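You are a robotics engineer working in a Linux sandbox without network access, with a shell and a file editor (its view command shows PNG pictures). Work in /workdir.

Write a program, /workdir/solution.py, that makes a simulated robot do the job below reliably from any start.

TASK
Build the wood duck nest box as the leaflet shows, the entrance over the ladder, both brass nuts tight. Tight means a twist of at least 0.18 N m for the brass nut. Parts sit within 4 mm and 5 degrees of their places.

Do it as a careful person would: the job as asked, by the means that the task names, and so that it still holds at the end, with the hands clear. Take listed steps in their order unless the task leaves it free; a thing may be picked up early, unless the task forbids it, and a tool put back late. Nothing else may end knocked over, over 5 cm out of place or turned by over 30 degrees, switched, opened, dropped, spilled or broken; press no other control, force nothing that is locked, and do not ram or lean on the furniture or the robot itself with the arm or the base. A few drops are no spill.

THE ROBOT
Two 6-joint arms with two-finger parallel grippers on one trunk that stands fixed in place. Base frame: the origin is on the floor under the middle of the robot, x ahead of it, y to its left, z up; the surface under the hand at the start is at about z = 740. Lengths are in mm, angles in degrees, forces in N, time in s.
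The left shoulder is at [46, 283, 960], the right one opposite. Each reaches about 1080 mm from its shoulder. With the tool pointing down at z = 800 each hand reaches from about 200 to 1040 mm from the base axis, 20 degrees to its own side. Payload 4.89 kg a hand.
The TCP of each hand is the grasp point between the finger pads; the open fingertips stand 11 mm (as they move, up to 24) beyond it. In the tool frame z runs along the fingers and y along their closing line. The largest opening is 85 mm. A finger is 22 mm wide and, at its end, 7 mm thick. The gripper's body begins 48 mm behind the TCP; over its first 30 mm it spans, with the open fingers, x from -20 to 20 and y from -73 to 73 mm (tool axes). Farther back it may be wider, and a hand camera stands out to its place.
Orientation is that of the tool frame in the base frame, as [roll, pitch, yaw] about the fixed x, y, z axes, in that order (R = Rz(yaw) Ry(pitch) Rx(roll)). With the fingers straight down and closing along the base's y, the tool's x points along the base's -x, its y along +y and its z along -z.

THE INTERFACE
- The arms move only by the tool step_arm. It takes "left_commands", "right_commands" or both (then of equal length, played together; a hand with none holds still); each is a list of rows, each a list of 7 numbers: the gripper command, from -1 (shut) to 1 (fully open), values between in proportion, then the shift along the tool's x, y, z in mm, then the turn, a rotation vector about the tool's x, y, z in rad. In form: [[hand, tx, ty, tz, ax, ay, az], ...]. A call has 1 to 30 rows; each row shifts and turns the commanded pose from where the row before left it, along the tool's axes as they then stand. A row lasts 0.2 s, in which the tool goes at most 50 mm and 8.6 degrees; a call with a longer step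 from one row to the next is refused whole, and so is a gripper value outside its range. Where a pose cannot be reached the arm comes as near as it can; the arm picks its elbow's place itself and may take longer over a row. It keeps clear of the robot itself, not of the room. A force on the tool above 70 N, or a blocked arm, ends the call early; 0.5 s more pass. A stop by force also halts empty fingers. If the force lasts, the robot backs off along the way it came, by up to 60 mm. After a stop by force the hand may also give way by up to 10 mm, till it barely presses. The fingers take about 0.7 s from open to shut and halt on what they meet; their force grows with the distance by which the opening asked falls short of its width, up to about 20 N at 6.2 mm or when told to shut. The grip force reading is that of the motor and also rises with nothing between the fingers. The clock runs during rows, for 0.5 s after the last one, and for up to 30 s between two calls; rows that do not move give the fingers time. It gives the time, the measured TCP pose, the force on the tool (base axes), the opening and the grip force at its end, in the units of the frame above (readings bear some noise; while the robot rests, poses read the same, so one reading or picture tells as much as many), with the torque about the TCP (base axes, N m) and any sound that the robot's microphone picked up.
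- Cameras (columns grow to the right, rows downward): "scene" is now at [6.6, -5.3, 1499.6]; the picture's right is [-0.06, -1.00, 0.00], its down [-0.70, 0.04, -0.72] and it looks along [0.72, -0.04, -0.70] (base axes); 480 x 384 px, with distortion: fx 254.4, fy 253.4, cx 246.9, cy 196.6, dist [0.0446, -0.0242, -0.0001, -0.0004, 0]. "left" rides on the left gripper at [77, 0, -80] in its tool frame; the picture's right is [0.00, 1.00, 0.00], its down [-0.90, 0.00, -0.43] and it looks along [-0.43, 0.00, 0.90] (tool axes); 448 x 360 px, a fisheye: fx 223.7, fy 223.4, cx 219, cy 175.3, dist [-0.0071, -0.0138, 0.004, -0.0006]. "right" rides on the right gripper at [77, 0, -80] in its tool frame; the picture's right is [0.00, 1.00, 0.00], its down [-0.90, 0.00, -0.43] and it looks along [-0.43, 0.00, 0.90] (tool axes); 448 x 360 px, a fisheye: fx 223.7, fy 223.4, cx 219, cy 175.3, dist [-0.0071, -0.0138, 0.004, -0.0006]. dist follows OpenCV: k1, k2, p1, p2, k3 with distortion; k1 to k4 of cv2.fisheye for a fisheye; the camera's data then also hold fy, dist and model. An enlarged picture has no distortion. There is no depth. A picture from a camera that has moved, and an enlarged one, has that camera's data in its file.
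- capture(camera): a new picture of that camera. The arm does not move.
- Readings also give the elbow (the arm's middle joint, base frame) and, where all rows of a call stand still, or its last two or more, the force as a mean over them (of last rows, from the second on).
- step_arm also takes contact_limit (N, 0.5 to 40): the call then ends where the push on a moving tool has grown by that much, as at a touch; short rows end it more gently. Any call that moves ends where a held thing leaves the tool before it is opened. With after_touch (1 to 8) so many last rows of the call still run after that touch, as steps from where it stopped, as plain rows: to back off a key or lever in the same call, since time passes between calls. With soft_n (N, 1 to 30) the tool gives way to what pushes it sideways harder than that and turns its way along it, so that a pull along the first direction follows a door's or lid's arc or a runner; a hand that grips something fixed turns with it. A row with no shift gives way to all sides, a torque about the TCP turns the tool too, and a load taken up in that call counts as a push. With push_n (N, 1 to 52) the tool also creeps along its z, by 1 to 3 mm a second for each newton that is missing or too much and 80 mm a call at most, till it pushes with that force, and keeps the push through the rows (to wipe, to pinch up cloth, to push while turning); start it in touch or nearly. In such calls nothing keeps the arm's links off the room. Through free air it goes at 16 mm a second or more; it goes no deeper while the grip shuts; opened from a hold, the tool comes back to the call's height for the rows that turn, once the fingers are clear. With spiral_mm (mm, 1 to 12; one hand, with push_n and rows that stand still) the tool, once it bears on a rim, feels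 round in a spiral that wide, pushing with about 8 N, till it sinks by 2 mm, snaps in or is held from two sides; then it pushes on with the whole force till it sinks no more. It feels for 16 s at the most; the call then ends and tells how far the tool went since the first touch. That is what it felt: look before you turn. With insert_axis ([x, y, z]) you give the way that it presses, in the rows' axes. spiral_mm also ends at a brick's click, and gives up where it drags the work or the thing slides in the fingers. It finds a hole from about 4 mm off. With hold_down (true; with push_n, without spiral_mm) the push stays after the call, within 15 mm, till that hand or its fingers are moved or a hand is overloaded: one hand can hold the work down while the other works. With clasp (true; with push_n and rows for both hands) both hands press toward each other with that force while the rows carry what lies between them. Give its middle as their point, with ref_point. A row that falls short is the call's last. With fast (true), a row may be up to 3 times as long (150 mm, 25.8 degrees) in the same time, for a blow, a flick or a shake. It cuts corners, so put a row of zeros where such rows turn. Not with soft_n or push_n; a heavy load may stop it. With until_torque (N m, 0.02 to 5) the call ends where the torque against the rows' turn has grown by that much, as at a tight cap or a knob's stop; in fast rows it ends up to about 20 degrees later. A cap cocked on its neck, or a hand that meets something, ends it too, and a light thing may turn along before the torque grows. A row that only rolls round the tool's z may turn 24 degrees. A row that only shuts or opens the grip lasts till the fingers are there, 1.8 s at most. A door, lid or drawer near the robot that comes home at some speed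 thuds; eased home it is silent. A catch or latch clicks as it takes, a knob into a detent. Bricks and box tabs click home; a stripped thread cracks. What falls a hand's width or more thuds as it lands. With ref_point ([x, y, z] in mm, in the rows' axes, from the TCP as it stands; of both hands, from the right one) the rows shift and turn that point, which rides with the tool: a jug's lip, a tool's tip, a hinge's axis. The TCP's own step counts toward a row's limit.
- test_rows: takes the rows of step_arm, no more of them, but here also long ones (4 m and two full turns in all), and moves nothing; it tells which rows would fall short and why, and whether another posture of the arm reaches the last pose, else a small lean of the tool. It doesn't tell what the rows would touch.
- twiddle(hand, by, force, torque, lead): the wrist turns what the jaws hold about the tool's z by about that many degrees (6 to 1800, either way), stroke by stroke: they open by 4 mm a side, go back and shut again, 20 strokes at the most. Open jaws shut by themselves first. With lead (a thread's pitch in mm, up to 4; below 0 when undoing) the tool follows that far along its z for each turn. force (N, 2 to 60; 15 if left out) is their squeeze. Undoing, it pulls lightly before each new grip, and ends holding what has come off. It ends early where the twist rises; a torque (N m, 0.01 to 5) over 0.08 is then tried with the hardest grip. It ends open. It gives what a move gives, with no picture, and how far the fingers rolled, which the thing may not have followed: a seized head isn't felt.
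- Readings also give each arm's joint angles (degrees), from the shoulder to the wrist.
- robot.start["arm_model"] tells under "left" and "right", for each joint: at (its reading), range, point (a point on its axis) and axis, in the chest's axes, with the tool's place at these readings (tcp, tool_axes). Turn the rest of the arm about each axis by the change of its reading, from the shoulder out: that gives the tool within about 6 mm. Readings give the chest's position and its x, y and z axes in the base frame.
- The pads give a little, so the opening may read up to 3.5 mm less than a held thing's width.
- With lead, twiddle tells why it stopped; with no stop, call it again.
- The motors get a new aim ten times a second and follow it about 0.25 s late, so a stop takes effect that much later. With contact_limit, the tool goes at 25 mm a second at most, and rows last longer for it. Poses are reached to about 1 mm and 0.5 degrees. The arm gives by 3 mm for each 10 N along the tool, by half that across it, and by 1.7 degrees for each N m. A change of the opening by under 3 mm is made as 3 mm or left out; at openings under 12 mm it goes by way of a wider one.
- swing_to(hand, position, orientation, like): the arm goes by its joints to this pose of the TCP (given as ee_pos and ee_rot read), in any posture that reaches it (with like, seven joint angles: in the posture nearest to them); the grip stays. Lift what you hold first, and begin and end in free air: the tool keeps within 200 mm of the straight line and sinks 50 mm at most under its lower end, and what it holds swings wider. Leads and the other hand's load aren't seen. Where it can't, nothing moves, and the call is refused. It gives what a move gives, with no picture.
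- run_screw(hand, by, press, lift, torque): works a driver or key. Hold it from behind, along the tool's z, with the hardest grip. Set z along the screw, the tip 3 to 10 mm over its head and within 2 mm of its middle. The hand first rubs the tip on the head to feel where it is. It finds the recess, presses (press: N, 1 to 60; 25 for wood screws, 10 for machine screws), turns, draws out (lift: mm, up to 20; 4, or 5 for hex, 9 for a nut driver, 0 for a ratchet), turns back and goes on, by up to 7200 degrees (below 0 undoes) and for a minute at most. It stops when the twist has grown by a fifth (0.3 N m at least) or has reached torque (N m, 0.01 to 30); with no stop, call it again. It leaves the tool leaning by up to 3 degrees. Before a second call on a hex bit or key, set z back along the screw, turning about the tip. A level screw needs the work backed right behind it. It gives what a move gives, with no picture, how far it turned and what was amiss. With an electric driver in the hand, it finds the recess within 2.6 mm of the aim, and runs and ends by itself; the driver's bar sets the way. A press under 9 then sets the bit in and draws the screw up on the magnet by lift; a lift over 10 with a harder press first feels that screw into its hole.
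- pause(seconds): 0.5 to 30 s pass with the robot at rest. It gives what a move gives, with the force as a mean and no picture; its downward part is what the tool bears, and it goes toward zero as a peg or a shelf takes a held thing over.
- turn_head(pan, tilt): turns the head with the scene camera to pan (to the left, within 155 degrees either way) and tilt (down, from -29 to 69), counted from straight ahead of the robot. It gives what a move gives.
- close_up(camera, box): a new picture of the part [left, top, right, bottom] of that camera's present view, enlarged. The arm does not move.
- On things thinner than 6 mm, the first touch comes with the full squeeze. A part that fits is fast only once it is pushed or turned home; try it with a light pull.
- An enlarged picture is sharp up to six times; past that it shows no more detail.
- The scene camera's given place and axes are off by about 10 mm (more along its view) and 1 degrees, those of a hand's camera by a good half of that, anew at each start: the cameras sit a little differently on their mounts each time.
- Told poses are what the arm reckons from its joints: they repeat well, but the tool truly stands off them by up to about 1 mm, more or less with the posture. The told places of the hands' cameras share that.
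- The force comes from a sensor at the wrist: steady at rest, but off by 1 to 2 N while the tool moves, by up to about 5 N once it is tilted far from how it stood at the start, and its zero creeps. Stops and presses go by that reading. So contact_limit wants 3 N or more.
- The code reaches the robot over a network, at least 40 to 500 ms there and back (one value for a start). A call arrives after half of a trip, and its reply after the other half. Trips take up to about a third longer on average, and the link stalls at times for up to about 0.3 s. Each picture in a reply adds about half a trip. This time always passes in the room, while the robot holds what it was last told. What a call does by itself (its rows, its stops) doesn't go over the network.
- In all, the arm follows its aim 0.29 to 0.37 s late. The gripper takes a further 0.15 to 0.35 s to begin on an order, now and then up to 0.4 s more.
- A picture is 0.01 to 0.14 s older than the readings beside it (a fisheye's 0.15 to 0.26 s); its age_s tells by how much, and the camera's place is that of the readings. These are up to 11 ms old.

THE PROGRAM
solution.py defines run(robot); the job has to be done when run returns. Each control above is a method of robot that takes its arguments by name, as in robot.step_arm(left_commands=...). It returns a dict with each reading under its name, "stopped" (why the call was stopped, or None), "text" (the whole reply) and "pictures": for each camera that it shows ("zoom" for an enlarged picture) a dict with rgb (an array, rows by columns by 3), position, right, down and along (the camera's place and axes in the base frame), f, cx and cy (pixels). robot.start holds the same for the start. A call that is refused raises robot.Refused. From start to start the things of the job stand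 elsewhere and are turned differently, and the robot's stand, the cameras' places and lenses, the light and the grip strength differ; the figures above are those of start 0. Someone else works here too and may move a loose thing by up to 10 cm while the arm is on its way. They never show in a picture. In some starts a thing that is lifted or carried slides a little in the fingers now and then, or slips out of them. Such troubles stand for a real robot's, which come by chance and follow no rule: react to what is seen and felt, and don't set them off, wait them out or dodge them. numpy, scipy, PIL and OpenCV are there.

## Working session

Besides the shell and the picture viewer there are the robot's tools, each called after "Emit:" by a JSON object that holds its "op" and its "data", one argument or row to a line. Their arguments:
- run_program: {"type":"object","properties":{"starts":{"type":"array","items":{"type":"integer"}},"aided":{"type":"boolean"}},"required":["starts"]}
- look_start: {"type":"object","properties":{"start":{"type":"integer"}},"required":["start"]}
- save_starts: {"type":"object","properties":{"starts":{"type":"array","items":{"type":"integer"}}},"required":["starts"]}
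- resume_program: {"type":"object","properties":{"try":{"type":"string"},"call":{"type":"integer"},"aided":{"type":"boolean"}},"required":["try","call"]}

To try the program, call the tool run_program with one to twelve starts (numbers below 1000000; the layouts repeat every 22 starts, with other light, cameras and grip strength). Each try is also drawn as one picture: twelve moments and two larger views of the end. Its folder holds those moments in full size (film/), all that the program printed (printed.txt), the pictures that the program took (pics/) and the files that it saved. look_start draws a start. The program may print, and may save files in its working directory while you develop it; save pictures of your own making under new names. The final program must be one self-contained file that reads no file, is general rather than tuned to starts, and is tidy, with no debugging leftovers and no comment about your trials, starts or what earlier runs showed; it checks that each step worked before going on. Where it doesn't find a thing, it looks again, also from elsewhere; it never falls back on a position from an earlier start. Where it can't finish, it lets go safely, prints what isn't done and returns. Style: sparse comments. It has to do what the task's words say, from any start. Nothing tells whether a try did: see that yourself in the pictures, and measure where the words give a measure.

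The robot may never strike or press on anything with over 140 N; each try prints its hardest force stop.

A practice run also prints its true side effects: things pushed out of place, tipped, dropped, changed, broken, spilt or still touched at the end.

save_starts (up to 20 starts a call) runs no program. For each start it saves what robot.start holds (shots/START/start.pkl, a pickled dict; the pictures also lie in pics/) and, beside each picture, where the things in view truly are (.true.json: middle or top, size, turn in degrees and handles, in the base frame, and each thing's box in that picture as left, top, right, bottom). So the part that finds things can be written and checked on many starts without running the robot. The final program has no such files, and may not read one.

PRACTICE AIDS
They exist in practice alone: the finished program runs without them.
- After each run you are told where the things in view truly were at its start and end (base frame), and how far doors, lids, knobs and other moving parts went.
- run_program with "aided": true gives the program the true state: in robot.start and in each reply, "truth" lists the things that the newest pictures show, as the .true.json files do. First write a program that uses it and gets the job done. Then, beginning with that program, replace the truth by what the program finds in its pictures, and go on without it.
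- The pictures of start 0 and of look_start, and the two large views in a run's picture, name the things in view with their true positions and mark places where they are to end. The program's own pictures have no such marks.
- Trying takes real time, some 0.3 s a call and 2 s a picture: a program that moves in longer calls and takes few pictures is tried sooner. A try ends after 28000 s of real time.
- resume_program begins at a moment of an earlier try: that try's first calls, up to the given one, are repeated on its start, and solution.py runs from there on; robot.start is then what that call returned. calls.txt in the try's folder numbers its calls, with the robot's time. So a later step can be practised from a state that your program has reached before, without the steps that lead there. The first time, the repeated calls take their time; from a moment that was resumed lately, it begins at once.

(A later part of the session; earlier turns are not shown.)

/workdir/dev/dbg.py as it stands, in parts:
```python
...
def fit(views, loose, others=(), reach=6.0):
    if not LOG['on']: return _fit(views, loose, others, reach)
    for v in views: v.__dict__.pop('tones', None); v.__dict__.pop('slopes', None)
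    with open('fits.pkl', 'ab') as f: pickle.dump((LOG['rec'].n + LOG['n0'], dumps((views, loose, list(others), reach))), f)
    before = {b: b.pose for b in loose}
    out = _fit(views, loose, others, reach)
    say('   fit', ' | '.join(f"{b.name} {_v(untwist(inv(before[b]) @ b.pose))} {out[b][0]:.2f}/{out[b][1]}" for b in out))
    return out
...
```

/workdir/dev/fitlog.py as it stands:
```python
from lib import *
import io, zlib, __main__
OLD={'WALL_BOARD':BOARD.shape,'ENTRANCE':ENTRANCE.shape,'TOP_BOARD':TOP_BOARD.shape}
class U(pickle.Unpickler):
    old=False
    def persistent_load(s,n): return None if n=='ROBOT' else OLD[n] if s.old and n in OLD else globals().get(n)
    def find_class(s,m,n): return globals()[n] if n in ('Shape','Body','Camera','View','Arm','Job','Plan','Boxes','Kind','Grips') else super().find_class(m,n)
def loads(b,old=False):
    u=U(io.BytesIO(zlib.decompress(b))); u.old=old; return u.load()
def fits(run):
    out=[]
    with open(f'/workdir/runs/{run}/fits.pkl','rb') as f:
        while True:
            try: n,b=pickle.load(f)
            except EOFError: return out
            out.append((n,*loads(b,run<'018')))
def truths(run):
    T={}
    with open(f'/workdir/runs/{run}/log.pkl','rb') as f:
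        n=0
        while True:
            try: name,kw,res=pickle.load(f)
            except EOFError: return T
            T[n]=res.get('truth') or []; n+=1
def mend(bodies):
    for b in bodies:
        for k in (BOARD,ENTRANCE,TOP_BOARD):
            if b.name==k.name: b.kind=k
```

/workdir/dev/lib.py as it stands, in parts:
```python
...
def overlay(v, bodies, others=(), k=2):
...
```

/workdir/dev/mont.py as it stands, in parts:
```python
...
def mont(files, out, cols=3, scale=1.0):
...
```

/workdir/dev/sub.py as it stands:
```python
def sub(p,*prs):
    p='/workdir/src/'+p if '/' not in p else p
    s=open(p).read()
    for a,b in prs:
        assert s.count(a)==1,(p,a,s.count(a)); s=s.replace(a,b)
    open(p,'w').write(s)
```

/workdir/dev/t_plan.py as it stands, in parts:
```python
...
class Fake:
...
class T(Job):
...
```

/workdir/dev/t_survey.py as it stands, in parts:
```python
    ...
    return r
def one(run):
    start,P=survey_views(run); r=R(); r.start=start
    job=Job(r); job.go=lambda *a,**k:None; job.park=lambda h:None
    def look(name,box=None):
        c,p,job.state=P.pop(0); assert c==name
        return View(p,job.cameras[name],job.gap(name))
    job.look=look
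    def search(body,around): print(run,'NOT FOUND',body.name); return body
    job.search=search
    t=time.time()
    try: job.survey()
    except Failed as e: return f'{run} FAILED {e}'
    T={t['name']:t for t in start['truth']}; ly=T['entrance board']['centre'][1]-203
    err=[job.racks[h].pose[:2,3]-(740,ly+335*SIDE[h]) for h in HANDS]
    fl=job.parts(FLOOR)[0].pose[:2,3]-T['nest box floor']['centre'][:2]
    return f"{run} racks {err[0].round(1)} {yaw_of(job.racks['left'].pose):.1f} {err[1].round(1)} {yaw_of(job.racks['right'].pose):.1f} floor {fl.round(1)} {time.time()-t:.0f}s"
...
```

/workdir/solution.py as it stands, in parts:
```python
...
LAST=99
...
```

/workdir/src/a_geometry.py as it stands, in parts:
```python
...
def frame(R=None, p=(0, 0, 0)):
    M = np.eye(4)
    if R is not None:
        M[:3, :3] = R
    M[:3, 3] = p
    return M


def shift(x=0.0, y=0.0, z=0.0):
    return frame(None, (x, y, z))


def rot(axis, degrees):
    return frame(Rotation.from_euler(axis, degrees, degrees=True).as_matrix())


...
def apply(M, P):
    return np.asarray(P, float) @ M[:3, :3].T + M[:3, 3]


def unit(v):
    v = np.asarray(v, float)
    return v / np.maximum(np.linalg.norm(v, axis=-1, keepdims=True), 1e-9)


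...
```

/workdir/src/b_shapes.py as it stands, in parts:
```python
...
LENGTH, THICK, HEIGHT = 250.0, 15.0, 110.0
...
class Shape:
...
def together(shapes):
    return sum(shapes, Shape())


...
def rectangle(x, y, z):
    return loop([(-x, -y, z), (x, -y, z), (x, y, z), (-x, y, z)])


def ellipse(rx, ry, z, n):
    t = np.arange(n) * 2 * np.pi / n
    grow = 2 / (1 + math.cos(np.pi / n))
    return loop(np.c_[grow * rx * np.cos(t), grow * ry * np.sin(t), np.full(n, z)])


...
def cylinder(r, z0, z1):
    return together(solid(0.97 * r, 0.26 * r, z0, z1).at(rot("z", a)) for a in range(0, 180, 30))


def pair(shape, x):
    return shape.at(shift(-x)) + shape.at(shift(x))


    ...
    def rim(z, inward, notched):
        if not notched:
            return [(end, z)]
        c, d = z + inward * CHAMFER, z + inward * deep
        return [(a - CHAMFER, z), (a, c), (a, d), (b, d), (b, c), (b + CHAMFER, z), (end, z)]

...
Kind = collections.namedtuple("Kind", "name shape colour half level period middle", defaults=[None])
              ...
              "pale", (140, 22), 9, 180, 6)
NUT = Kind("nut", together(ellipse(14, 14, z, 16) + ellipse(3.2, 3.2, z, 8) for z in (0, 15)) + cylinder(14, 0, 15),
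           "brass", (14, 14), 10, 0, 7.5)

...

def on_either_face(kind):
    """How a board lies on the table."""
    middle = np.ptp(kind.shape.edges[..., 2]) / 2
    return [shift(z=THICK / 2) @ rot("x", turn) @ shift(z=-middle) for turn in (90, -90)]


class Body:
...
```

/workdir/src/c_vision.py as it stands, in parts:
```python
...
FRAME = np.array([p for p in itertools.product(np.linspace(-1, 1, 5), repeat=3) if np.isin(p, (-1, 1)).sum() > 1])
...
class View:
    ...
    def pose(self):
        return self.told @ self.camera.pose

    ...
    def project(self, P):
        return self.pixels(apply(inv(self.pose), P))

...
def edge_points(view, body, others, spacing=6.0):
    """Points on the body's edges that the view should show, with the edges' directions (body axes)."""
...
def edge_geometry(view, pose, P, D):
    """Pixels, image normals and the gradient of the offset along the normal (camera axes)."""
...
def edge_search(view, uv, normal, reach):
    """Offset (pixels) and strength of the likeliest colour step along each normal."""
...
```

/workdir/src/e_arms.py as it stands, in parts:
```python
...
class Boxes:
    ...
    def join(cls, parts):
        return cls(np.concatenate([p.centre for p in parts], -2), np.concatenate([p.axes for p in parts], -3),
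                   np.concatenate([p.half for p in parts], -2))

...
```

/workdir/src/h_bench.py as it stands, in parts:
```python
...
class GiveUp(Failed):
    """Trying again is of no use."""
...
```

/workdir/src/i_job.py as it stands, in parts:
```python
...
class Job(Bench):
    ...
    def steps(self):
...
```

```bash
cd /workdir/dev; sed -i 's/^def one(run):/import lib; lib.calibrate=calibrate; lib.fit=fit\ndef one(run):/' t_survey.py; python t_survey.py 018_start47 -v | grep -v NOT;  python t_survey.py 017_start36 -v; head -3 ../runs/017_start36/printed.txt | cut -c1-300; head -5 ../runs/018_start4[48]/printed.txt | cut -c1-300
```

```text
018_start47 racks [11.  -0.8] -1.6 [11.7  5.8] -0.2 floor [-91.7 -22.5] 8s
   fit 1 [792.17  75.18 723.44] [ 0.03 -0.   -1.87] [  0.59 396.  ]
   fit 1 [750.1  384.35 741.38] [-0.07 -0.27 -0.26] [  0.7 871. ]
   fit 1 [748.59 384.14 741.39] [ 0.19 -0.25 -0.43] [   0.7 1156. ]
   fit 1 [757.24 383.66 741.56] [ 0.06  0.04 -0.32] [  0.69 706.  ]
   fit 3 [750.96 384.23 740.  ] [ 0.   -0.   -1.56] [   0.67 2705.  ]
 cal left [792.17 410.18 740.  ] -> [750.96 384.23 740.  ] -1.6 [ 1.71  0.39  1.73  0.11 -0.55  1.09]
   fit 1 [ 751.   -287.66  740.34] [ 0.25  0.14 -0.22] [  0.62 944.  ]
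   fit 1 [ 755.76 -283.04  741.26] [ 0.09 -0.28 -0.19] [   0.66 1177.  ]
   fit 1 [ 748.52 -283.61  740.55] [-0.3  -0.3  -0.08] [  0.77 836.  ]
   fit 2 [ 751.72 -279.2   740.  ] [ 0.   -0.   -0.17] [   0.69 2035.  ]
 cal right [ 792.17 -259.82  740.  ] -> [ 751.72 -279.2   740.  ] -0.2 [ 4.53 -1.72  0.68  0.36 -0.11  0.01]
   fit 1 [766.93  44.51 748.97] [ 0.27 -0.53 -1.19] [  0.62 509.  ]
   fit 1 [765.01  60.85 752.87] [1.1  0.17 0.26] [  0.66 674.  ]
   fit 1 [748.38  49.24 764.61] [ 0.78 -0.7  -1.3 ] [  0.93 738.  ]
   fit 2 [751.34  52.51 740.  ] [ 0.  0. -0.] [   0.61 1421.  ]
 cal scene [751.34  52.52 740.  ] -> [751.34  52.51 740.  ] -0.0 [-5.83 14.16 13.12 -0.03  0.44 -1.21]
017_start36 racks [ 0.2 -0.4] 0.2 [ 0.3 -0.4] -0.1 floor [-250.7   15.6] 8s
   fit 1 [754.61 -31.17 737.99] [-1.31 -0.1  -0.04] [  0.81 356.  ]
   fit 1 [746.05 335.78 743.06] [-0.04 -0.19 -0.39] [  0.94 900.  ]
   fit 1 [740.01 338.76 744.05] [ 0.08 -0.1  -0.51] [   0.96 1129.  ]
   fit 1 [734.14 333.5  743.26] [ 0.    0.25 -0.46] [  0.93 856.  ]
   fit 3 [740.21 334.62 740.  ] [-0.   -0.    0.17] [   0.94 2898.  ]
 cal left [754.61 303.83 740.  ] -> [740.21 334.62 740.  ] 0.2 [-3.61  0.4   4.02  0.09  0.05 -0.66]
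   fit 1 [ 746.08 -333.68  736.81] [ 0.45 -0.09  0.05] [  0.91 862.  ]
   fit 1 [ 740.76 -340.73  737.61] [-0.12 -0.58  0.17] [   0.94 1124.  ]
   fit 1 [ 734.44 -337.54  735.7 ] [-0.51 -0.02  0.16] [  0.95 672.  ]
   fit 3 [ 740.29 -335.41  740.  ] [-0.   -0.   -0.09] [   0.93 2646.  ]
 cal right [ 754.61 -366.17  740.  ] -> [ 740.29 -335.41  740.  ] -0.1 [ 4.77  3.9  -1.77  0.55  0.01  0.26]
   fit 1 [752.64 -33.02 736.26] [-1.74 -0.14 -0.5 ] [  0.94 520.  ]
   fit 1 [754.47 -31.97 733.84] [-1.61 -0.27 -0.52] [  0.94 652.  ]
   fit 1 [753.35 -32.9  736.55] [-1.64 -0.06 -0.55] [  0.94 685.  ]
   fit 3 [740.26  -0.4  740.  ] [-0.  0. -0.] [   0.93 1863.  ]
 cal scene [740.25  -0.4  740.  ] -> [740.26  -0.4  740.  ] -0.0 [ -2.32   2.57 -12.19  -0.17  -1.59   0.91]
017_start36 NOT FOUND floor
017_start36 NOT FOUND ladder
017_start36 NOT FOUND nut
   0 == 0 finding the parts  t=0 real=39289
  49 rack [740 335] 0 | rack [740 -335] -0 | floor [992 -16] -11 | roof half [1051 -298] 174 | roof half [955 331] 87 | batten [761 -554] 171 | ladder [701 23] -100 | nut [811 104] 0 | nut [689 -142] -0 | leaflet [1107 311] -7 [565 1348 -652 662]
  49 == 1 the ladder  t=116 real=39496
==> ../runs/018_start44/printed.txt <==
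   0 == 0 finding the parts  t=0 real=44074
  28   SEEK nut True spot [741 -0 803] middle [754.0 -162.4 747.5] -1 x [1.00 -0.01 -0.00] z [0.00 0.00 1.00]
  28 rack [741 334] 0 | rack [740 -335] -0 | floor [806 -7] 90 | roof half [957 392] 92 | roof half [1056 -232] 77 | batten [951 -573] 167 | ladder [620 16] -95 | nut [637 -139] 0 | nut [754 -162] -1 | leaflet [1078 149] -9 [569 1352 -652 659]
  28 == 1 the ladder  t=64 real=44187
  31    fit nut [-0.1 -1.3 0.0 -0.0 0.0 -0.0] 0.96/140

==> ../runs/018_start48/printed.txt <==
   0 == 0 finding the parts  t=0 real=43921
  28   SEEK nut True spot [740 149 803] middle [825.4 -18.3 750.3] 144 x [-0.76 0.55 -0.35] z [-0.22 0.30 0.93]
  28 rack [741 484] 0 | rack [740 -185] -0 | floor [816 149] 90 | roof half [1072 -195] 156 | roof half [960 440] 84 | batten [741 -419] 5 | ladder [628 184] -94 | nut [763 306] 0 | nut [827 -21] 144 | leaflet [1107 502] 6 [568 1345 -500 805]
  28 == 1 the ladder  t=63 real=44032
  30    fit nut [-0.1 0.0 -0.0 -0.0 -0.0 0.0] 0.92/26
```

```bash
cd /workdir/dev; cat > x.py <<'E'
from fitlog import *
def nut(z0,r=6.4,top=15,hole=3.2): return ellipse(14,14,top,16)+ellipse(14,14,z0,16)+ellipse(hole,hole,top,8)+ellipse(hole,hole,0,8)+ellipse(r,r,0,12)+ellipse(r,r,z0,12)+cylinder(14,z0,top)+cylinder(r,0,z0+1.5)
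S=[]
for run in ['018_start%d'%k for k in (44,45,46,49,51,52,53)]:
    S+=[f for f in fits(run) if list(f[2])[0].name=='nut' and f[1][0].focal[0]>1000]
print(len(S))
for z0 in (0.01,2,3,3.5,4,4.5,5,6):
    o=[]
    for n,views,loose,others,reach in S:
        b=list(loose)[0]; t=Body('nut',nut(z0),b.pose)
        if not b.level: continue
        fit(views,{t:[3,3,0,0,0,0]},[],4)
        P,D=edge_points(views[0],t,[]); low=np.abs(P[:,2]-z0)<.01
        if low.sum()<5: continue
        _,_,uv,nrm,sl=edge_geometry(views[0],t.pose,P[low],D[low]); off,st=edge_search(views[0],uv,nrm,np.full(low.sum(),14.))
        o.append((np.median(np.abs(off)),np.median(st)))
    print(z0,np.median(o,axis=0),len(o))
F=[f for f in fits('018_start44') if f[0]==365][0]
v=F[1][0]; b=list(F[2])[0]; best=[]
for r in (5.5,6,6.5,7):
  for z0 in (3,4,5):
    t=Body('nut',nut(z0,r),b.pose); o=[x for x in F[3] if x.name!='nut']; t.kind=NUT; res=[]
    rng=np.random.default_rng(0)
    c=v.pose[:3,3]+148*unit(v.pose[:3,:3]@np.r_[((np.array([160,632-400])/2.5+v.project(b.pose[:3,3]+(0,0,7)).astype(int)-(80,70))-v.centre)/v.focal,1])
    for k in range(40):
        R=v.pose[:3,:3]@rot('x',rng.uniform(-65,-35))[:3,:3]@rot('y',rng.uniform(-15,15))[:3,:3]
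        t.pose=frame(R,c+rng.normal(size=3)*2)@shift(z=-9)
        s=fit([v],{t:[3,3,3,8,8,0]},[],3)[t]; res.append((s[0],t.pose))
    s,p=max(res,key=lambda x:x[0]); print(r,z0,round(s,2),np.linalg.norm(p[:3,3]-v.pose[:3,3]).round(1)); t.pose=p; best.append((s,t))
t=max(best,key=lambda x:x[0])[1]; uv=v.project(t.pose[:3,3]).astype(int)*6
cv2.imwrite('v/a.png',overlay(v,[t],k=6)[uv[1]-150:uv[1]+330,uv[0]-280:uv[0]+240])
E
python x.py
```

```text
46
0.01 [3.42 0.27] 45
2 [3.96 0.4 ] 45
3 [1.94 0.44] 45
3.5 [1.14 0.43] 45
4 [1.29 0.44] 45
4.5 [2.58 0.43] 45
5 [4.05 0.44] 45
6 [6.02 0.41] 45
5.5 3 0.6 142.6
5.5 4 0.62 141.1
5.5 5 0.67 142.7
6 3 0.6 141.3
6 4 0.56 142.7
6 5 0.64 142.7
6.5 3 0.63 143.7
6.5 4 0.62 142.8
6.5 5 0.63 142.7
7 3 0.61 140.8
7 4 0.62 140.7
7 5 0.57 140.4
```

View /workdir/dev/v/a.png

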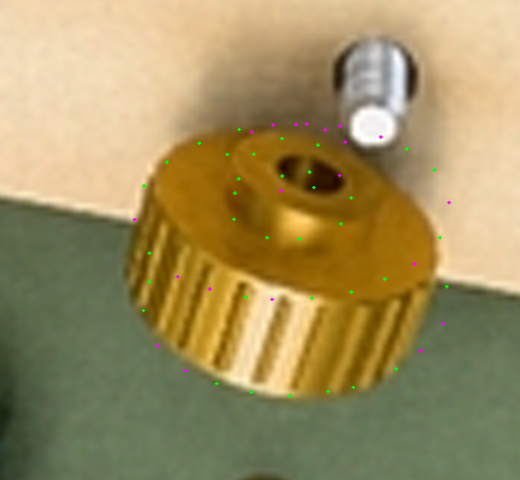

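```bash
cd /workdir; cat > dev/digest.sh <<'E'
#!/bin/bash
# digest.sh BATCH : troubles and recoveries
for r in /workdir/runs/$1_*; do echo "# $(basename $r)"; grep -a -E 'trying again|SEEK|FAILED|ALL DONE|LETTING|SOUND|Traceback|Error|TAB_|END_|STUD_|seat False|set down at .* \[.* (0\.[0-8].|-[01]\...)\]$|may show' $r/printed.txt | grep -v 'out of reach\|SOUND' | sed -e 's/| clock.*//' -e 's/spot \[[^]]*\] //' -e 's/ x \[[^]]*\]//' -e 's/ grip \[.*off/ off/' -e 's/: trying again//' | uniq -f1 | cut -c1-150 | head -${2:-14}; done
E
chmod +x dev/digest.sh; dev/digest.sh 018 9 | grep -v 'SEEK roof half True middle \[\(99\|106\)'; grep -h SOUND runs/018*/printed.txt | head -3
```

```text
# 018_start44
  28   SEEK nut True middle [754.0 -162.4 747.5] -1 z [0.00 0.00 1.00]
the wall board slipped out of the right hand
 216   SEEK wall board True middle [740.5 -422.8 804.6] -0 z [0.00 -0.00 1.00]
the nut is not where it was
 341   SEEK nut True middle [709.4 596.0 745.2] -150 z [-0.19 -0.06 0.98]
 380 FAILED the nut does not come tight
# 018_start45
the right hand missed the roof half
 259   SEEK roof half True middle [1085.7 -237.4 753.0] -166 z [-0.00 0.00 1.00]
 352 FAILED the nut does not come tight
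# 018_start46
the wall board is not seen in its place
 219   SEEK wall board True middle [584.4 66.1 1089.0] 90 z [-0.02 -0.00 1.00]
the nut is not where it was
 311   SEEK nut True middle [699.3 -495.7 747.5] -0 z [0.00 -0.00 1.00]
 352 ALL DONE
# 018_start47
  28   SEEK floor True middle [833.7 72.8 789.9] 88 z [0.00 -0.00 1.00]
  34   SEEK roof half True middle [1039.0 -267.7 753.0] 102 z [0.00 -0.00 1.00]
  40   SEEK roof half True middle [984.4 416.4 753.0] 95 z [0.00 -0.00 1.00]
  46   SEEK batten False middle [751.3 52.5 746.0] 0 z [0.00 0.00 1.00]
  83   SEEK batten True middle [761.5 -4.7 859.4] -29 z [-0.78 0.11 0.61]
  89   SEEK nut False middle [751.3 52.5 747.5] 0 z [0.00 0.00 1.00]
  96   SEEK nut True middle [617.9 211.1 747.5] 147 z [0.00 -0.00 1.00]
 102   SEEK nut True middle [607.0 -86.5 743.6] 128 z [0.14 0.22 0.97]
no grip is within reach
# 018_start48
  28   SEEK nut True middle [825.4 -18.3 750.3] 144 z [-0.22 0.30 0.93]
the nut slipped out of the left hand
  40   SEEK nut True middle [761.6 306.3 747.5] 143 z [-0.01 -0.08 1.00]
no grip is within reach
  66   SEEK nut True middle [825.3 -17.1 748.7] 174 z [-0.12 0.07 0.99]
the top board is not seen in its place
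 293   SEEK top board True middle [683.5 17.5 1128.6] -1 z [0.01 -0.03 1.00]
the roof half slipped out of the left hand
 307   SEEK roof half True middle [960.1 440.1 753.0] -96 z [-0.00 0.00 1.00]
# 018_start49
 335 ALL DONE
# 018_start50
 319 FAILED the roof half could not be handled
# 018_start51
the wall board is not seen in its place
  91   SEEK wall board True middle [681.4 94.1 814.1] -0 z [-0.00 -0.04 1.00]
 334 ALL DONE
# 018_start52
the ladder slipped out of the left hand
  59   SEEK ladder True middle [626.0 21.9 749.0] -76 z [-0.00 0.00 1.00]
the top board slipped out of the left hand
 257   SEEK top board True middle [738.1 515.7 787.3] -180 z [0.00 0.00 1.00]
 366 ALL DONE
# 018_start53
 328 ALL DONE
# 018_start54
the wall board is not seen in its place
 119   SEEK wall board True middle [585.4 -1.4 869.8] 91 z [-0.01 0.01 1.00]
the wall board is not seen in its place
 176   SEEK wall board True middle [584.2 -4.6 979.7] 90 z [-0.01 0.00 1.00]
 375 FAILED the nut does not come tight
# 018_start55
 311 FAILED the roof half could not be handled
  53    SOUND ['heard: thud']
```

```bash
cd /workdir; c() { sed -e 's/| clock.*//' -e 's/; the commanded pose is now the measured one//' | cut -c1-170; }; grep -h -B2 'not seen in its' runs/018*/printed.txt | c; grep -B6 -A5 'missed the roof' runs/018_start45/printed.txt | c; sed -n 5,32p runs/018_start48/printed.txt | c;  cd dev; python t_plan.py 2>&1 | tail -16; cat t_plan.py
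```

```text
 209   seat True [0.0 -0.9 4.6 -0.2 -0.2 -0.0] box [679.9 65.6 740.0] -0.3
 212    fit wall board [0.5 0.1 -0.6 0.0 -0.1 0.0] 0.95/216
the wall board is not seen in its place: trying again
--
 282   seat True [0.8 0.5 4.4 -0.1 -0.5 0.0] box [683.7 113.4 740.0] -0.3
 285    fit top board [1.0 -0.3 -0.4 0.0 -0.0 -0.3] 0.85/159
the top board is not seen in its place: trying again
--
  82   seat True [0.6 -0.4 1.8 -0.6 -0.3 0.4] box [680.9 -2.3 740.0] -0.2
  85    fit wall board [-0.1 -0.2 0.0 -0.2 0.0 0.2] 0.41/169
the wall board is not seen in its place: trying again
--
 110   seat True [2.7 0.1 5.0 -0.2 -1.2 0.2] box [683.4 -0.7 740.0] 0.7
 113    fit wall board [0.9 0.3 -0.3 -0.1 0.0 0.2] 0.88/146
the wall board is not seen in its place: trying again
--
 167   seat True [-1.7 2.1 1.5 -0.3 -0.1 -0.9] box [683.4 -0.7 740.0] 0.7
 170    fit wall board [0.4 -0.3 -0.0 -0.1 0.0 0.4] 0.90/149
the wall board is not seen in its place: trying again
 243    step_arm right {'contact_limit': 6} [671.8 -98.0 1149.2] F [0.5 0.7 0.8] gap 14.8 -> CONTACT | 
 243   seat True [-0.2 -0.1 -0.4 -0.1 0.1 0.1] box [680.6 -0.2 740.0] -0.0
 246    fit top board [0.5 1.9 0.2 0.9 0.0 0.0] 0.98/208
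 246   installed top board [-0.1 1.1 0.0 0.0 0.0 0.0]
 246 == 18 a roof half  t=515 real=44829
 248    fit roof half [-1.1 0.6 0.0 -0.0 0.0 0.2] 0.95/268
the right hand missed the roof half: trying again
 259   SEEK roof half True spot [1064 -316 760] middle [1085.7 -237.4 753.0] -166 x [-0.97 -0.23 -0.00] z [-0.00 0.00 1.00]
 261    fit roof half [1.1 -0.2 0.0 0.0 -0.0 0.0] 0.91/253
 264   took roof half ROOF_GRIPS right at [1084.7 -237.4 740.0] -166 [-0.00 0.00 1.00] grip [20.5 -0.0 40.7] [-0.57 0.00 -0.82] off [0.3 -0.0 0.1 0.1 0.2 -0.0] gap 20.0
 266    fit roof half [-1.0 0.4 0.0 0.0 -0.0 0.1] 0.86/160
 266    fit floor [-2.0 1.6 0.0 -0.0 -0.0 -0.0] 0.93/67
  30    fit nut [-0.1 0.0 -0.0 -0.0 -0.0 0.0] 0.92/26
  33   took nut NUT_GRIPS left at [762.6 306.3 740.0] 0 [-0.00 -0.00 1.00] grip [-0.0 -6.1 28.2] [0.00 0.34 -0.94] off [-0.0 0.0 -0.9 0.1 0.1 0.1] gap 28.1
  34    step_arm left {} [762.1 300.2 822.9] F [-0.2 -0.2 -0.6] gap 0.0 -> stopped in row 6 (left hand): the held thing left the tool | 
the nut slipped out of the left hand: trying again
  40   SEEK nut True spot [763 306 760] middle [761.6 306.3 747.5] 143 x [-0.80 0.60 0.04] z [-0.01 -0.08 1.00]
  42    fit floor [-0.3 -0.0 0.0 0.0 0.0 0.1] 0.85/450
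  45   took floor FLOOR_GRIPS left at [815.6 148.5 740.0] 90 [0.00 0.00 1.00] grip [97.5 0.0 65.5] [0.00 0.00 -1.00] off [0.4 -0.0 -0.3 -0.3 0.1 0.2] gap 14.9
  49    fit floor [-0.7 0.1 -0.0 -0.0 -0.0 -0.2] 0.83/459
  51    fit nut [0.3 0.1 -0.5 0.1 0.1 0.0] 0.82/141
  54   took nut NUT_GRIPS left at [761.4 307.1 739.6] 143 [-0.01 -0.08 1.00] grip [-3.3 3.3 27.9] [0.18 -0.18 -0.97] off [-0.7 0.0 -0.4 0.1 -0.1 -0.1] gap 28.1
  57    step_arm left {'contact_limit': 4} [879.2 696.9 768.2] F [-0.8 -0.7 1.7] gap 28.1 -> CONTACT | 
  60    fit nut [0.3 0.3 0.0 -0.0 -0.0 -0.0] 0.99/141
  60   set down at [882.3 693.1 740.0] 0 [0.00 0.00 1.00]
no grip is within reach: trying again
  66   SEEK nut True spot [827 -21 760] middle [825.3 -17.1 748.7] 174 x [-0.99 0.11 -0.13] z [-0.12 0.07 0.99]
  68    fit nut [0.5 -0.6 -0.5 0.0 -0.0 -0.0] 0.84/51
  71   took nut NUT_GRIPS left at [825.9 -17.1 740.7] 174 [-0.12 0.07 0.99] grip [-0.0 -6.1 28.2] [0.00 0.34 -0.94] off [0.0 0.0 -0.5 0.2 -0.1 -0.3] gap 26.4
  74    step_arm left {'contact_limit': 4} [658.3 707.5 769.0] F [0.4 -0.8 1.3] gap 26.4 -> CONTACT | 
  77    fit nut [-0.2 0.8 0.0 0.0 0.0 -0.0] 0.99/141
  77   set down at [658.3 701.1 740.0] 180 [0.00 0.00 1.00]
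  79    fit ladder [0.4 -0.4 0.0 -0.0 -0.0 0.0] 0.74/515
  82   took ladder LADDER_GRIPS left at [628.0 184.1 740.0] -94 [0.00 0.00 1.00] grip [10.7 0.0 25.2] [-0.71 0.00 -0.71] off [0.6 -0.0 -0.4 -0.1 0.1 -0.1] gap 50.2
  84    fit ladder [-1.5 -0.6 2.5 -0.0 2.0 0.1] 0.81/368
  84    fit floor [0.2 1.1 -0.0 -0.0 0.0 0.1] 0.74/587
  86    step_arm left {'contact_limit': 6} [763.2 149.1 870.0] F [-2.5 -1.2 0.8] gap 50.2 -> CONTACT | 
  86   seat True [-0.1 -0.0 0.5 0.4 -0.1 0.1] box [858.6 148.3 740.0] 89.7
  89    fit ladder [0.1 -0.3 0.3 0.0 0.0 0.1] 0.64/369
  89   installed ladder [0.2 0.8 0.0 0.0 0.0 0.4]
007_start10 y0 0 OK sim 584 s, 232 calls, 50 pics, cpu 6, low 9.8 []
    nut:l x-0 t20 r51/45 c23/40->881,544,180 | nut:r x-4 t25 r45/47 c11/40->657,-584,90 | lad:l x-4 t45 r38/48 c6/40 | way29 c15 | flo:l x98 t15 r62/56 c40/40->682,0,0 | plumb left [[-1.0, 0.0, 0.0], [0.0, 0.0, -1.0]] | DRAW->912,328 | roo:l x19 t28 r43/9 c40/15 | DRAW->960,-292 | roo:r x2 t7 r16/36 c40/16 | bat:r x14 t14 r48/23 c40/5 | nut:r x0 t0 r61/11 c40/9 | nut:l x0 t0 r53/11 c40/9
007_start12 y0 100 OK sim 558 s, 220 calls, 46 pics, cpu 8, low 12.0 []
    nut:r x0 t10 r59/61 c17/40->657,-584,180 | nut:l x-0 t15 r55/46 c20/40->657,552,180 | lad:l x-4 t45 r32/65 c15/40 | way27 c14 | flo:l x-98 t15 r54/56 c40/40->682,-36,0 | plumb left [[-1.0, 0.0, 0.0], [0.0, 0.0, -1.0]] | roo:l x1 t28 r23/20 c40/15 | roo:r x-19 t28 r26/44 c40/15 | bat:r x16 t21 r59/19 c33/5 | nut:r x0 t0 r57/-12 c40/9 | nut:l x0 t0 r65/30 c40/9
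007_start13 y0 50 OK sim 573 s, 226 calls, 48 pics, cpu 7, low 6.0 []
    nut:l x-0 t15 r56/49 c23/40->657,552,180 | nut:r x0 t15 r56/54 c16/40->649,-592,180 | lad:l x-4 t45 r28/68 c9/34 | way29 c18 | flo:l x98 t15 r51/55 c40/40->682,-20,0 | plumb left [[-1.0, 0.0, 0.0], [0.0, 0.0, -1.0]] | DRAW->919,484 | roo:l x9 t28 r42/15 c40/15 | roo:r x-19 t28 r31/43 c40/15 | bat:r x-14 t14 r47/12 c26/5 | nut:r x0 t0 r57/1 c40/9 | nut:l x0 t0 r61/21 c40/9
007_start14 y0 0 OK sim 579 s, 229 calls, 48 pics, cpu 7, low 10.0 []
    nut:l x-2 t5 r57/50 c26/35->881,544,-90 | nut:r x0 t20 r51/44 c28/36->617,-608,180 | way8 c27 | way8 c27 | flo:r x-98 t30 r42/40 c40/20->940,-30,-0 | lad:l x11 t45 r30/14 c19/40 | way29 c37 | flo:r x-98 t15 r48/56 c40/40->682,0,-0 | plumb left [[-1.0, 0.0, 0.0], [0.0, 0.0, -1.0]] | roo:l x9 t28 r21/7 c40/15 | roo:r x27 t21 r30/50 c40/16 | bat:r x14 t14 r63/23 c17/5 | nut:r x0 t0 r55/11 c40/9 | nut:l x0 t0 r53/11 c40/9
007_start15 y0 0 OK sim 570 s, 223 calls, 46 pics, cpu 6, low 3.6 []
    nut:l x0 t5 r55/57 c13/36->633,552,180 | nut:r x0 t20 r51/53 c12/29->833,-608,180 | lad:l x-5 t40 r38/26 c27/39 | way42 c14 | flo:r x98 t15 r35/56 c40/40->682,0,0 | plumb left [[-1.0, 0.0, 0.0], [0.0, 0.0, -1.0]] | roo:l x11 t35 r34/25 c40/15 | roo:r x-17 t21 r34/50 c40/16 | bat:r x-14 t14 r63/23 c18/5 | nut:r x0 t0 r57/11 c40/9 | nut:l x0 t0 r55/11 c40/9
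007_start16 y0 150 OK sim 549 s, 219 calls, 46 pics, cpu 7, low 11.4 []
    nut:l x-2 t5 r65/37 c24/34->881,536,-90 | nut:l x-0 t5 r66/60 c22/36->633,552,0 | lad:l x11 t45 r27/55 c35/40 | way33 c13 | flo:l x98 t15 r39/55 c40/40->682,-36,0 | plumb left [[-1.0, 0.0, 0.0], [0.0, 0.0, -1.0]] | roo:l x-3 t21 r19/16 c40/16 | roo:r x-19 t28 r23/44 c40/15 | bat:r x18 t28 r59/20 c10/4 | nut:l x0 t0 r64/-19 c40/9 | nut:l x0 t0 r43/36 c40/9
007_start17 y0 50 OK sim 571 s, 225 calls, 48 pics, cpu 6, low 4.1 []
    nut:l x-0 t15 r56/43 c28/40->881,544,180 | nut:r x0 t5 r56/51 c11/40->617,-608,90 | lad:r x-5 t40 r32/22 c13/39 | way21 c28 | flo:l x-98 t0 r62/60 c40/40->682,-20,0 | plumb left [[-1.0, 0.0, 0.0], [0.0, 0.0, -1.0]] | roo:l x9 t28 r21/15 c40/15 | DRAW->1003,-271 | roo:r x17 t21 r38/48 c40/16 | bat:r x-14 t14 r61/12 c27/5 | nut:r x0 t0 r52/1 c40/9 | nut:l x0 t0 r51/21 c40/9
007_start18 y0 -50 OK sim 587 s, 229 calls, 48 pics, cpu 7, low 15.7 []
    nut:l x2 t15 r50/36 c14/39->881,544,0 | nut:r x2 t25 r49/49 c14/40->617,-608,180 | lad:l x-4 t45 r36/30 c16/40 | way43 c13 | flo:r x98 t15 r55/55 c40/40->682,0,0 | plumb left [[-1.0, 0.0, 0.0], [0.0, 0.0, -1.0]] | DRAW->971,-384 | roo:r x-9 t28 r30/19 c40/15 | roo:l x4 t14 r32/35 c40/16 | bat:r x-2 t7 r63/21 c10/5 | nut:r x0 t0 r58/27 c40/9 | nut:l x0 t0 r54/-7 c40/9
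from lib import *
import traceback
st=pickle.load(open('../shots/0/start.pkl','rb'))
F=pickle.load(open('found.pkl','rb'))
K={k.name:k for k in (FLOOR,ROOF,BATTEN,LADDER,NUT)}
V='-v' in sys.argv
def fit(views,loose,*a,**k): return {b:(1,500) for b in loose}
import lib; lib.fit=fit
class Fake:
    Refused=RuntimeError
    def __init__(s):
        s.start=st; s.state={k:v for k,v in st.items() if k not in('pictures','arm_model')}; s.state['stopped']=None; s.t=0; s.n=0; s.width=0; s.low=99
    def step_arm(s,**kw):
        for h in HANDS:
            rows=kw.get(h+'_commands')
            if rows is None: continue
            assert 1<=len(rows)<=30
            M=frame(Rotation.from_euler('xyz',s.state[h+'_ee_rot'],degrees=True).as_matrix(),s.state[h+'_ee_pos'])
            for r in rows:
                assert np.linalg.norm(r[1:4])<=50 and np.degrees(np.linalg.norm(r[4:]))<=8.6,r
                M=M@frame(Rotation.from_rotvec(r[4:]).as_matrix(),r[1:4])
                s.t+=max(.2,np.linalg.norm(r[1:4])/25*('contact_limit' in kw))
                s.low=min(s.low,s.job.arms[h].joints(M)[1])
            s.state=dict(s.state); s.state[h+'_ee_pos']=list(M[:3,3]); s.state[h+'_ee_rot']=list(Rotation.from_matrix(M[:3,:3]).as_euler('xyz',degrees=True))
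            s.state[h+'_finger_gap']=(rows[-1][0]+1)*42.5 or s.width
        s.t+=.9; s.n+=1
        return s.state
class T(Job):
    def survey(s):
        f=s.f; y0=f['y0']; s.lane=shift(740,y0,740); s.area=(567,1345,y0-650,y0+655)
        for h in HANDS:
            r=s.racks[h]=Body('rack',RACK,s.lane@shift(y=SIDE[h]*335))
            r.boards=[Body.of(kd,r.pose@slot(SIDE[h],k)) for k,kd in enumerate([ENTRANCE if h=='left' else BOARD]+[BOARD]*5+[TOP_BOARD])]
            s.things+=[r]+r.boards
        s.things+=[Body(n,K[n].shape,p.copy(),K[n]) for n,p in f['things']]
        if len(s.parts(NUT))<2: s.things.append(Body('nut',NUT.shape,shift(620,y0-160,740),NUT))
        s.things.append(Body('leaflet',Shape((),*f['leaflet'][1:]),f['leaflet'][0]))
    def confirm(s,h,b): s.robot.t+=.4; s.pics+=1
    def measure(s,h): s.robot.t+=.4; s.pics+=1
    def sight(s,v): return s.box.pose
    def look(s,*a): return None
    def seat(s,h,goal,entry,spiral):
        s.line(h,shift(z=entry+6)@goal@s.held[h][1],10); s.line(h,goal@s.held[h][1],10); return True
    def route(s,hand,start,goal,gap,load,ob):
        r=super().route(hand,start,goal,gap,load,ob)
        if r is None:
            P=np.array([start,goal]); print('  NOROUTE',hand,P[:,:3,3].round(),P[:,:3,2].round(2).tolist(),s.arms[hand].joints(P),s.clearance(hand,P,gap,ob,load),load and load[0].name,
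              {b.name:s.clearance(hand,P,gap,Boxes.of(b.shape,b.pose),load).round() for b in s.things if s.clearance(hand,P,gap,Boxes.of(b.shape,b.pose),load).min()<20})
        return r
    def slideway(s,goal):
        p=super().slideway(goal)
        if p is not None: s.log.append('way%d c%.0f'%(len(p),Boxes.of(solid(125,125,0,74),p[2:]).distance(s.obstacles([s.box,s.table])).min()))
        return p
    def tighten(s,h,place):
        n,g=s.held[h]; s.release(h,shift(z=22)@s.tool(h)); s.things.remove(n); s.box.shape+=n.shape.at(place)
    def plumb(s):
        grips = PLUMB_GRIPS
        hand, _, grip, _ = s.plan(s.box, grips, [s.box.pose]); s.call_up(hand); s.go(hand, shift(z=HOVER) @ s.box.pose @ grip, grips.opening); s.log.append('plumb %s %s'%(hand,grip[:3,[0,2]].T.round(1).tolist()))
    def draw(s,b):
        super().draw(b); s.log.append('DRAW->%.0f,%.0f'%tuple(b.pose[:2,3]))
    def take(s,b,p):
        g=p.grips
        s.robot.width=g.width
        z=(b.pose@p.grip)[:3,2]; goal=p.goal if p.goal.ndim==2 else p.goal[-1]
        ob=s.obstacles([b,s.table]); Q=goal@p.grip
        tilt=np.degrees(np.arccos(np.clip(-z[2],-1,1)))
        s.log.append('%s:%s x%.0f t%.0f r%.0f/%.0f c%.0f/%.0f%s'%(b.name[:3],p.hand[0],p.grip[0,3],tilt,s.arms[p.hand].joints(b.pose@p.grip)[1],s.arms[p.hand].joints(shift(z=70)@Q)[1],
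            *s.clearance(p.hand,np.array([b.pose@p.grip,Q]),g.opening,ob), '' if goal[2,3]>752 and goal[2,2]>-.5 else '->%.0f,%.0f,%.0f'%(goal[0,3],goal[1,3]-s.f['y0'],yaw_of(goal))))
        super().take(b,p)
def sim(run,f):
    R=Fake(); J=T(R); R.job=J; J.f=f; J.log=[]; J.pics=0; t=time.time(); slow=[]
    try:
        for name,step in J.steps():
            t1=time.time(); step()
            if '-s' in sys.argv and 'within' in name: break
            if time.time()-t1>8: slow.append((name,round(time.time()-t1)))
        res='OK'
    except Failed as e: res=f'FAILED {name}: {e}'
    print(run,'y0',round(f['y0']),res,'sim %.0f s, %d calls, %d pics, cpu %.0f, low %.1f'%(R.t,R.n,J.pics,time.time()-t,R.low),slow)
    print('    '+' | '.join(l for l in J.log if V or not l.startswith(('wal','ent','top'))),flush=True)
if __name__=='__main__':
    sel=[a for a in sys.argv[1:] if a[0]!='-']
    for run,f in F.items():
        if not sel or run.split('start')[1] in sel: sim(run,f)
```

```bash
cd /workdir/dev; python - <<'E'
import sys
from sub import sub
sub('b_shapes.py',
('''def pair(shape, x):''','''def disc(r, z0, z1):
    return ellipse(r, r, z0, 16) + ellipse(r, r, z1, 16) + cylinder(r, z0, z1)


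def pair(shape, x):'''),
('''NUT = Kind("nut", together(ellipse(14, 14, z, 16) + ellipse(3.2, 3.2, z, 8) for z in (0, 15)) + cylinder(14, 0, 15),
           "brass", (14, 14), 10, 0, 7.5)''','''NUT = Kind("nut", disc(14, 3.8, 15) + disc(6.4, 0, 3.8) + together(ellipse(3.2, 3.2, z, 8) for z in (0, 15)),
           "brass", (14, 14), 10, 0)'''),
('''def on_either_face(kind):
    """How a board lies on the table."""
    middle = np.ptp(kind.shape.edges[..., 2]) / 2
    return [shift(z=THICK / 2) @ rot("x", turn) @ shift(z=-middle) for turn in (90, -90)]''',
'''def tipped(kind):
    """How a board lies on either face, or a nut on its rim."""
    middle = np.ptp(kind.shape.edges[..., 2]) / 2
    return [shift(z=kind.half[1]) @ rot("x", turn) @ shift(z=-middle) for turn in (90, -90)]'''))
E
cat > t_step.py <<'E'
"""t_step.py RUN STEP [LAST]: plays on from a checkpoint with the fake robot"""
from t_plan import *
import fitlog
def resume(run,k):
    first,n,job=fitlog.loads(open(f'/workdir/runs/{run}/check{k}.bin','rb').read())
    R=Fake(); R.state=dict(job.state); job.__class__=T; job.robot=R; R.job=job; job.log=[]; job.pics=0; job.f={'y0':job.lane[1,3]}
    return job
def play(job,first,last=99):
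    for k,(name,step) in enumerate(job.steps()):
        if first<=k<last:
            try: step()
            except Failed as e: return f'FAILED {name}: {e}'
    return 'OK'
def top(job,path='v/a.png',extra=()):
    im=np.full((700,1000,3),235,np.uint8); f=lambda P:np.round(np.stack([500-(P[...,1]-job.lane[1,3])*.72,(1400-P[...,0])*.72],-1)).astype(np.int32)
    for b in job.things+list(extra):
        for M,h in zip(b.pose@b.shape.poses,b.shape.halves):
            cv2.polylines(im,[cv2.convexHull(f(apply(M,FRAME*h)))],True,(60,60,60),1)
    a=job.area; cv2.rectangle(im,f(np.array([a[0],a[2]])),f(np.array([a[1],a[3]])),(200,0,0))
    return im
def _search(s,b,around): raise GiveUp('search')
T.search=_search
if __name__=='__main__':
    job=resume(sys.argv[1],int(sys.argv[2])); t=time.time()
    print(play(job,int(sys.argv[2]),int((sys.argv+[99])[3])),round(time.time()-t),'s',' | '.join(job.log))
    cv2.imwrite('v/a.png',top(job))
E
cat > x.py <<'E'
from t_step import *
ims=[]
for run,k in (('018_start50',19),('018_start55',18)):
    job=resume(run,k); print(play(job,k,20),job.log); ims.append(top(job))
mont(ims,'v/a.png',2,0.7)
E
python x.py
```

```text
the roof half is out of reach: trying again
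FAILED a roof half: search ['DRAW->994,-360']
the roof half is out of reach: trying again
FAILED a roof half: search []
```

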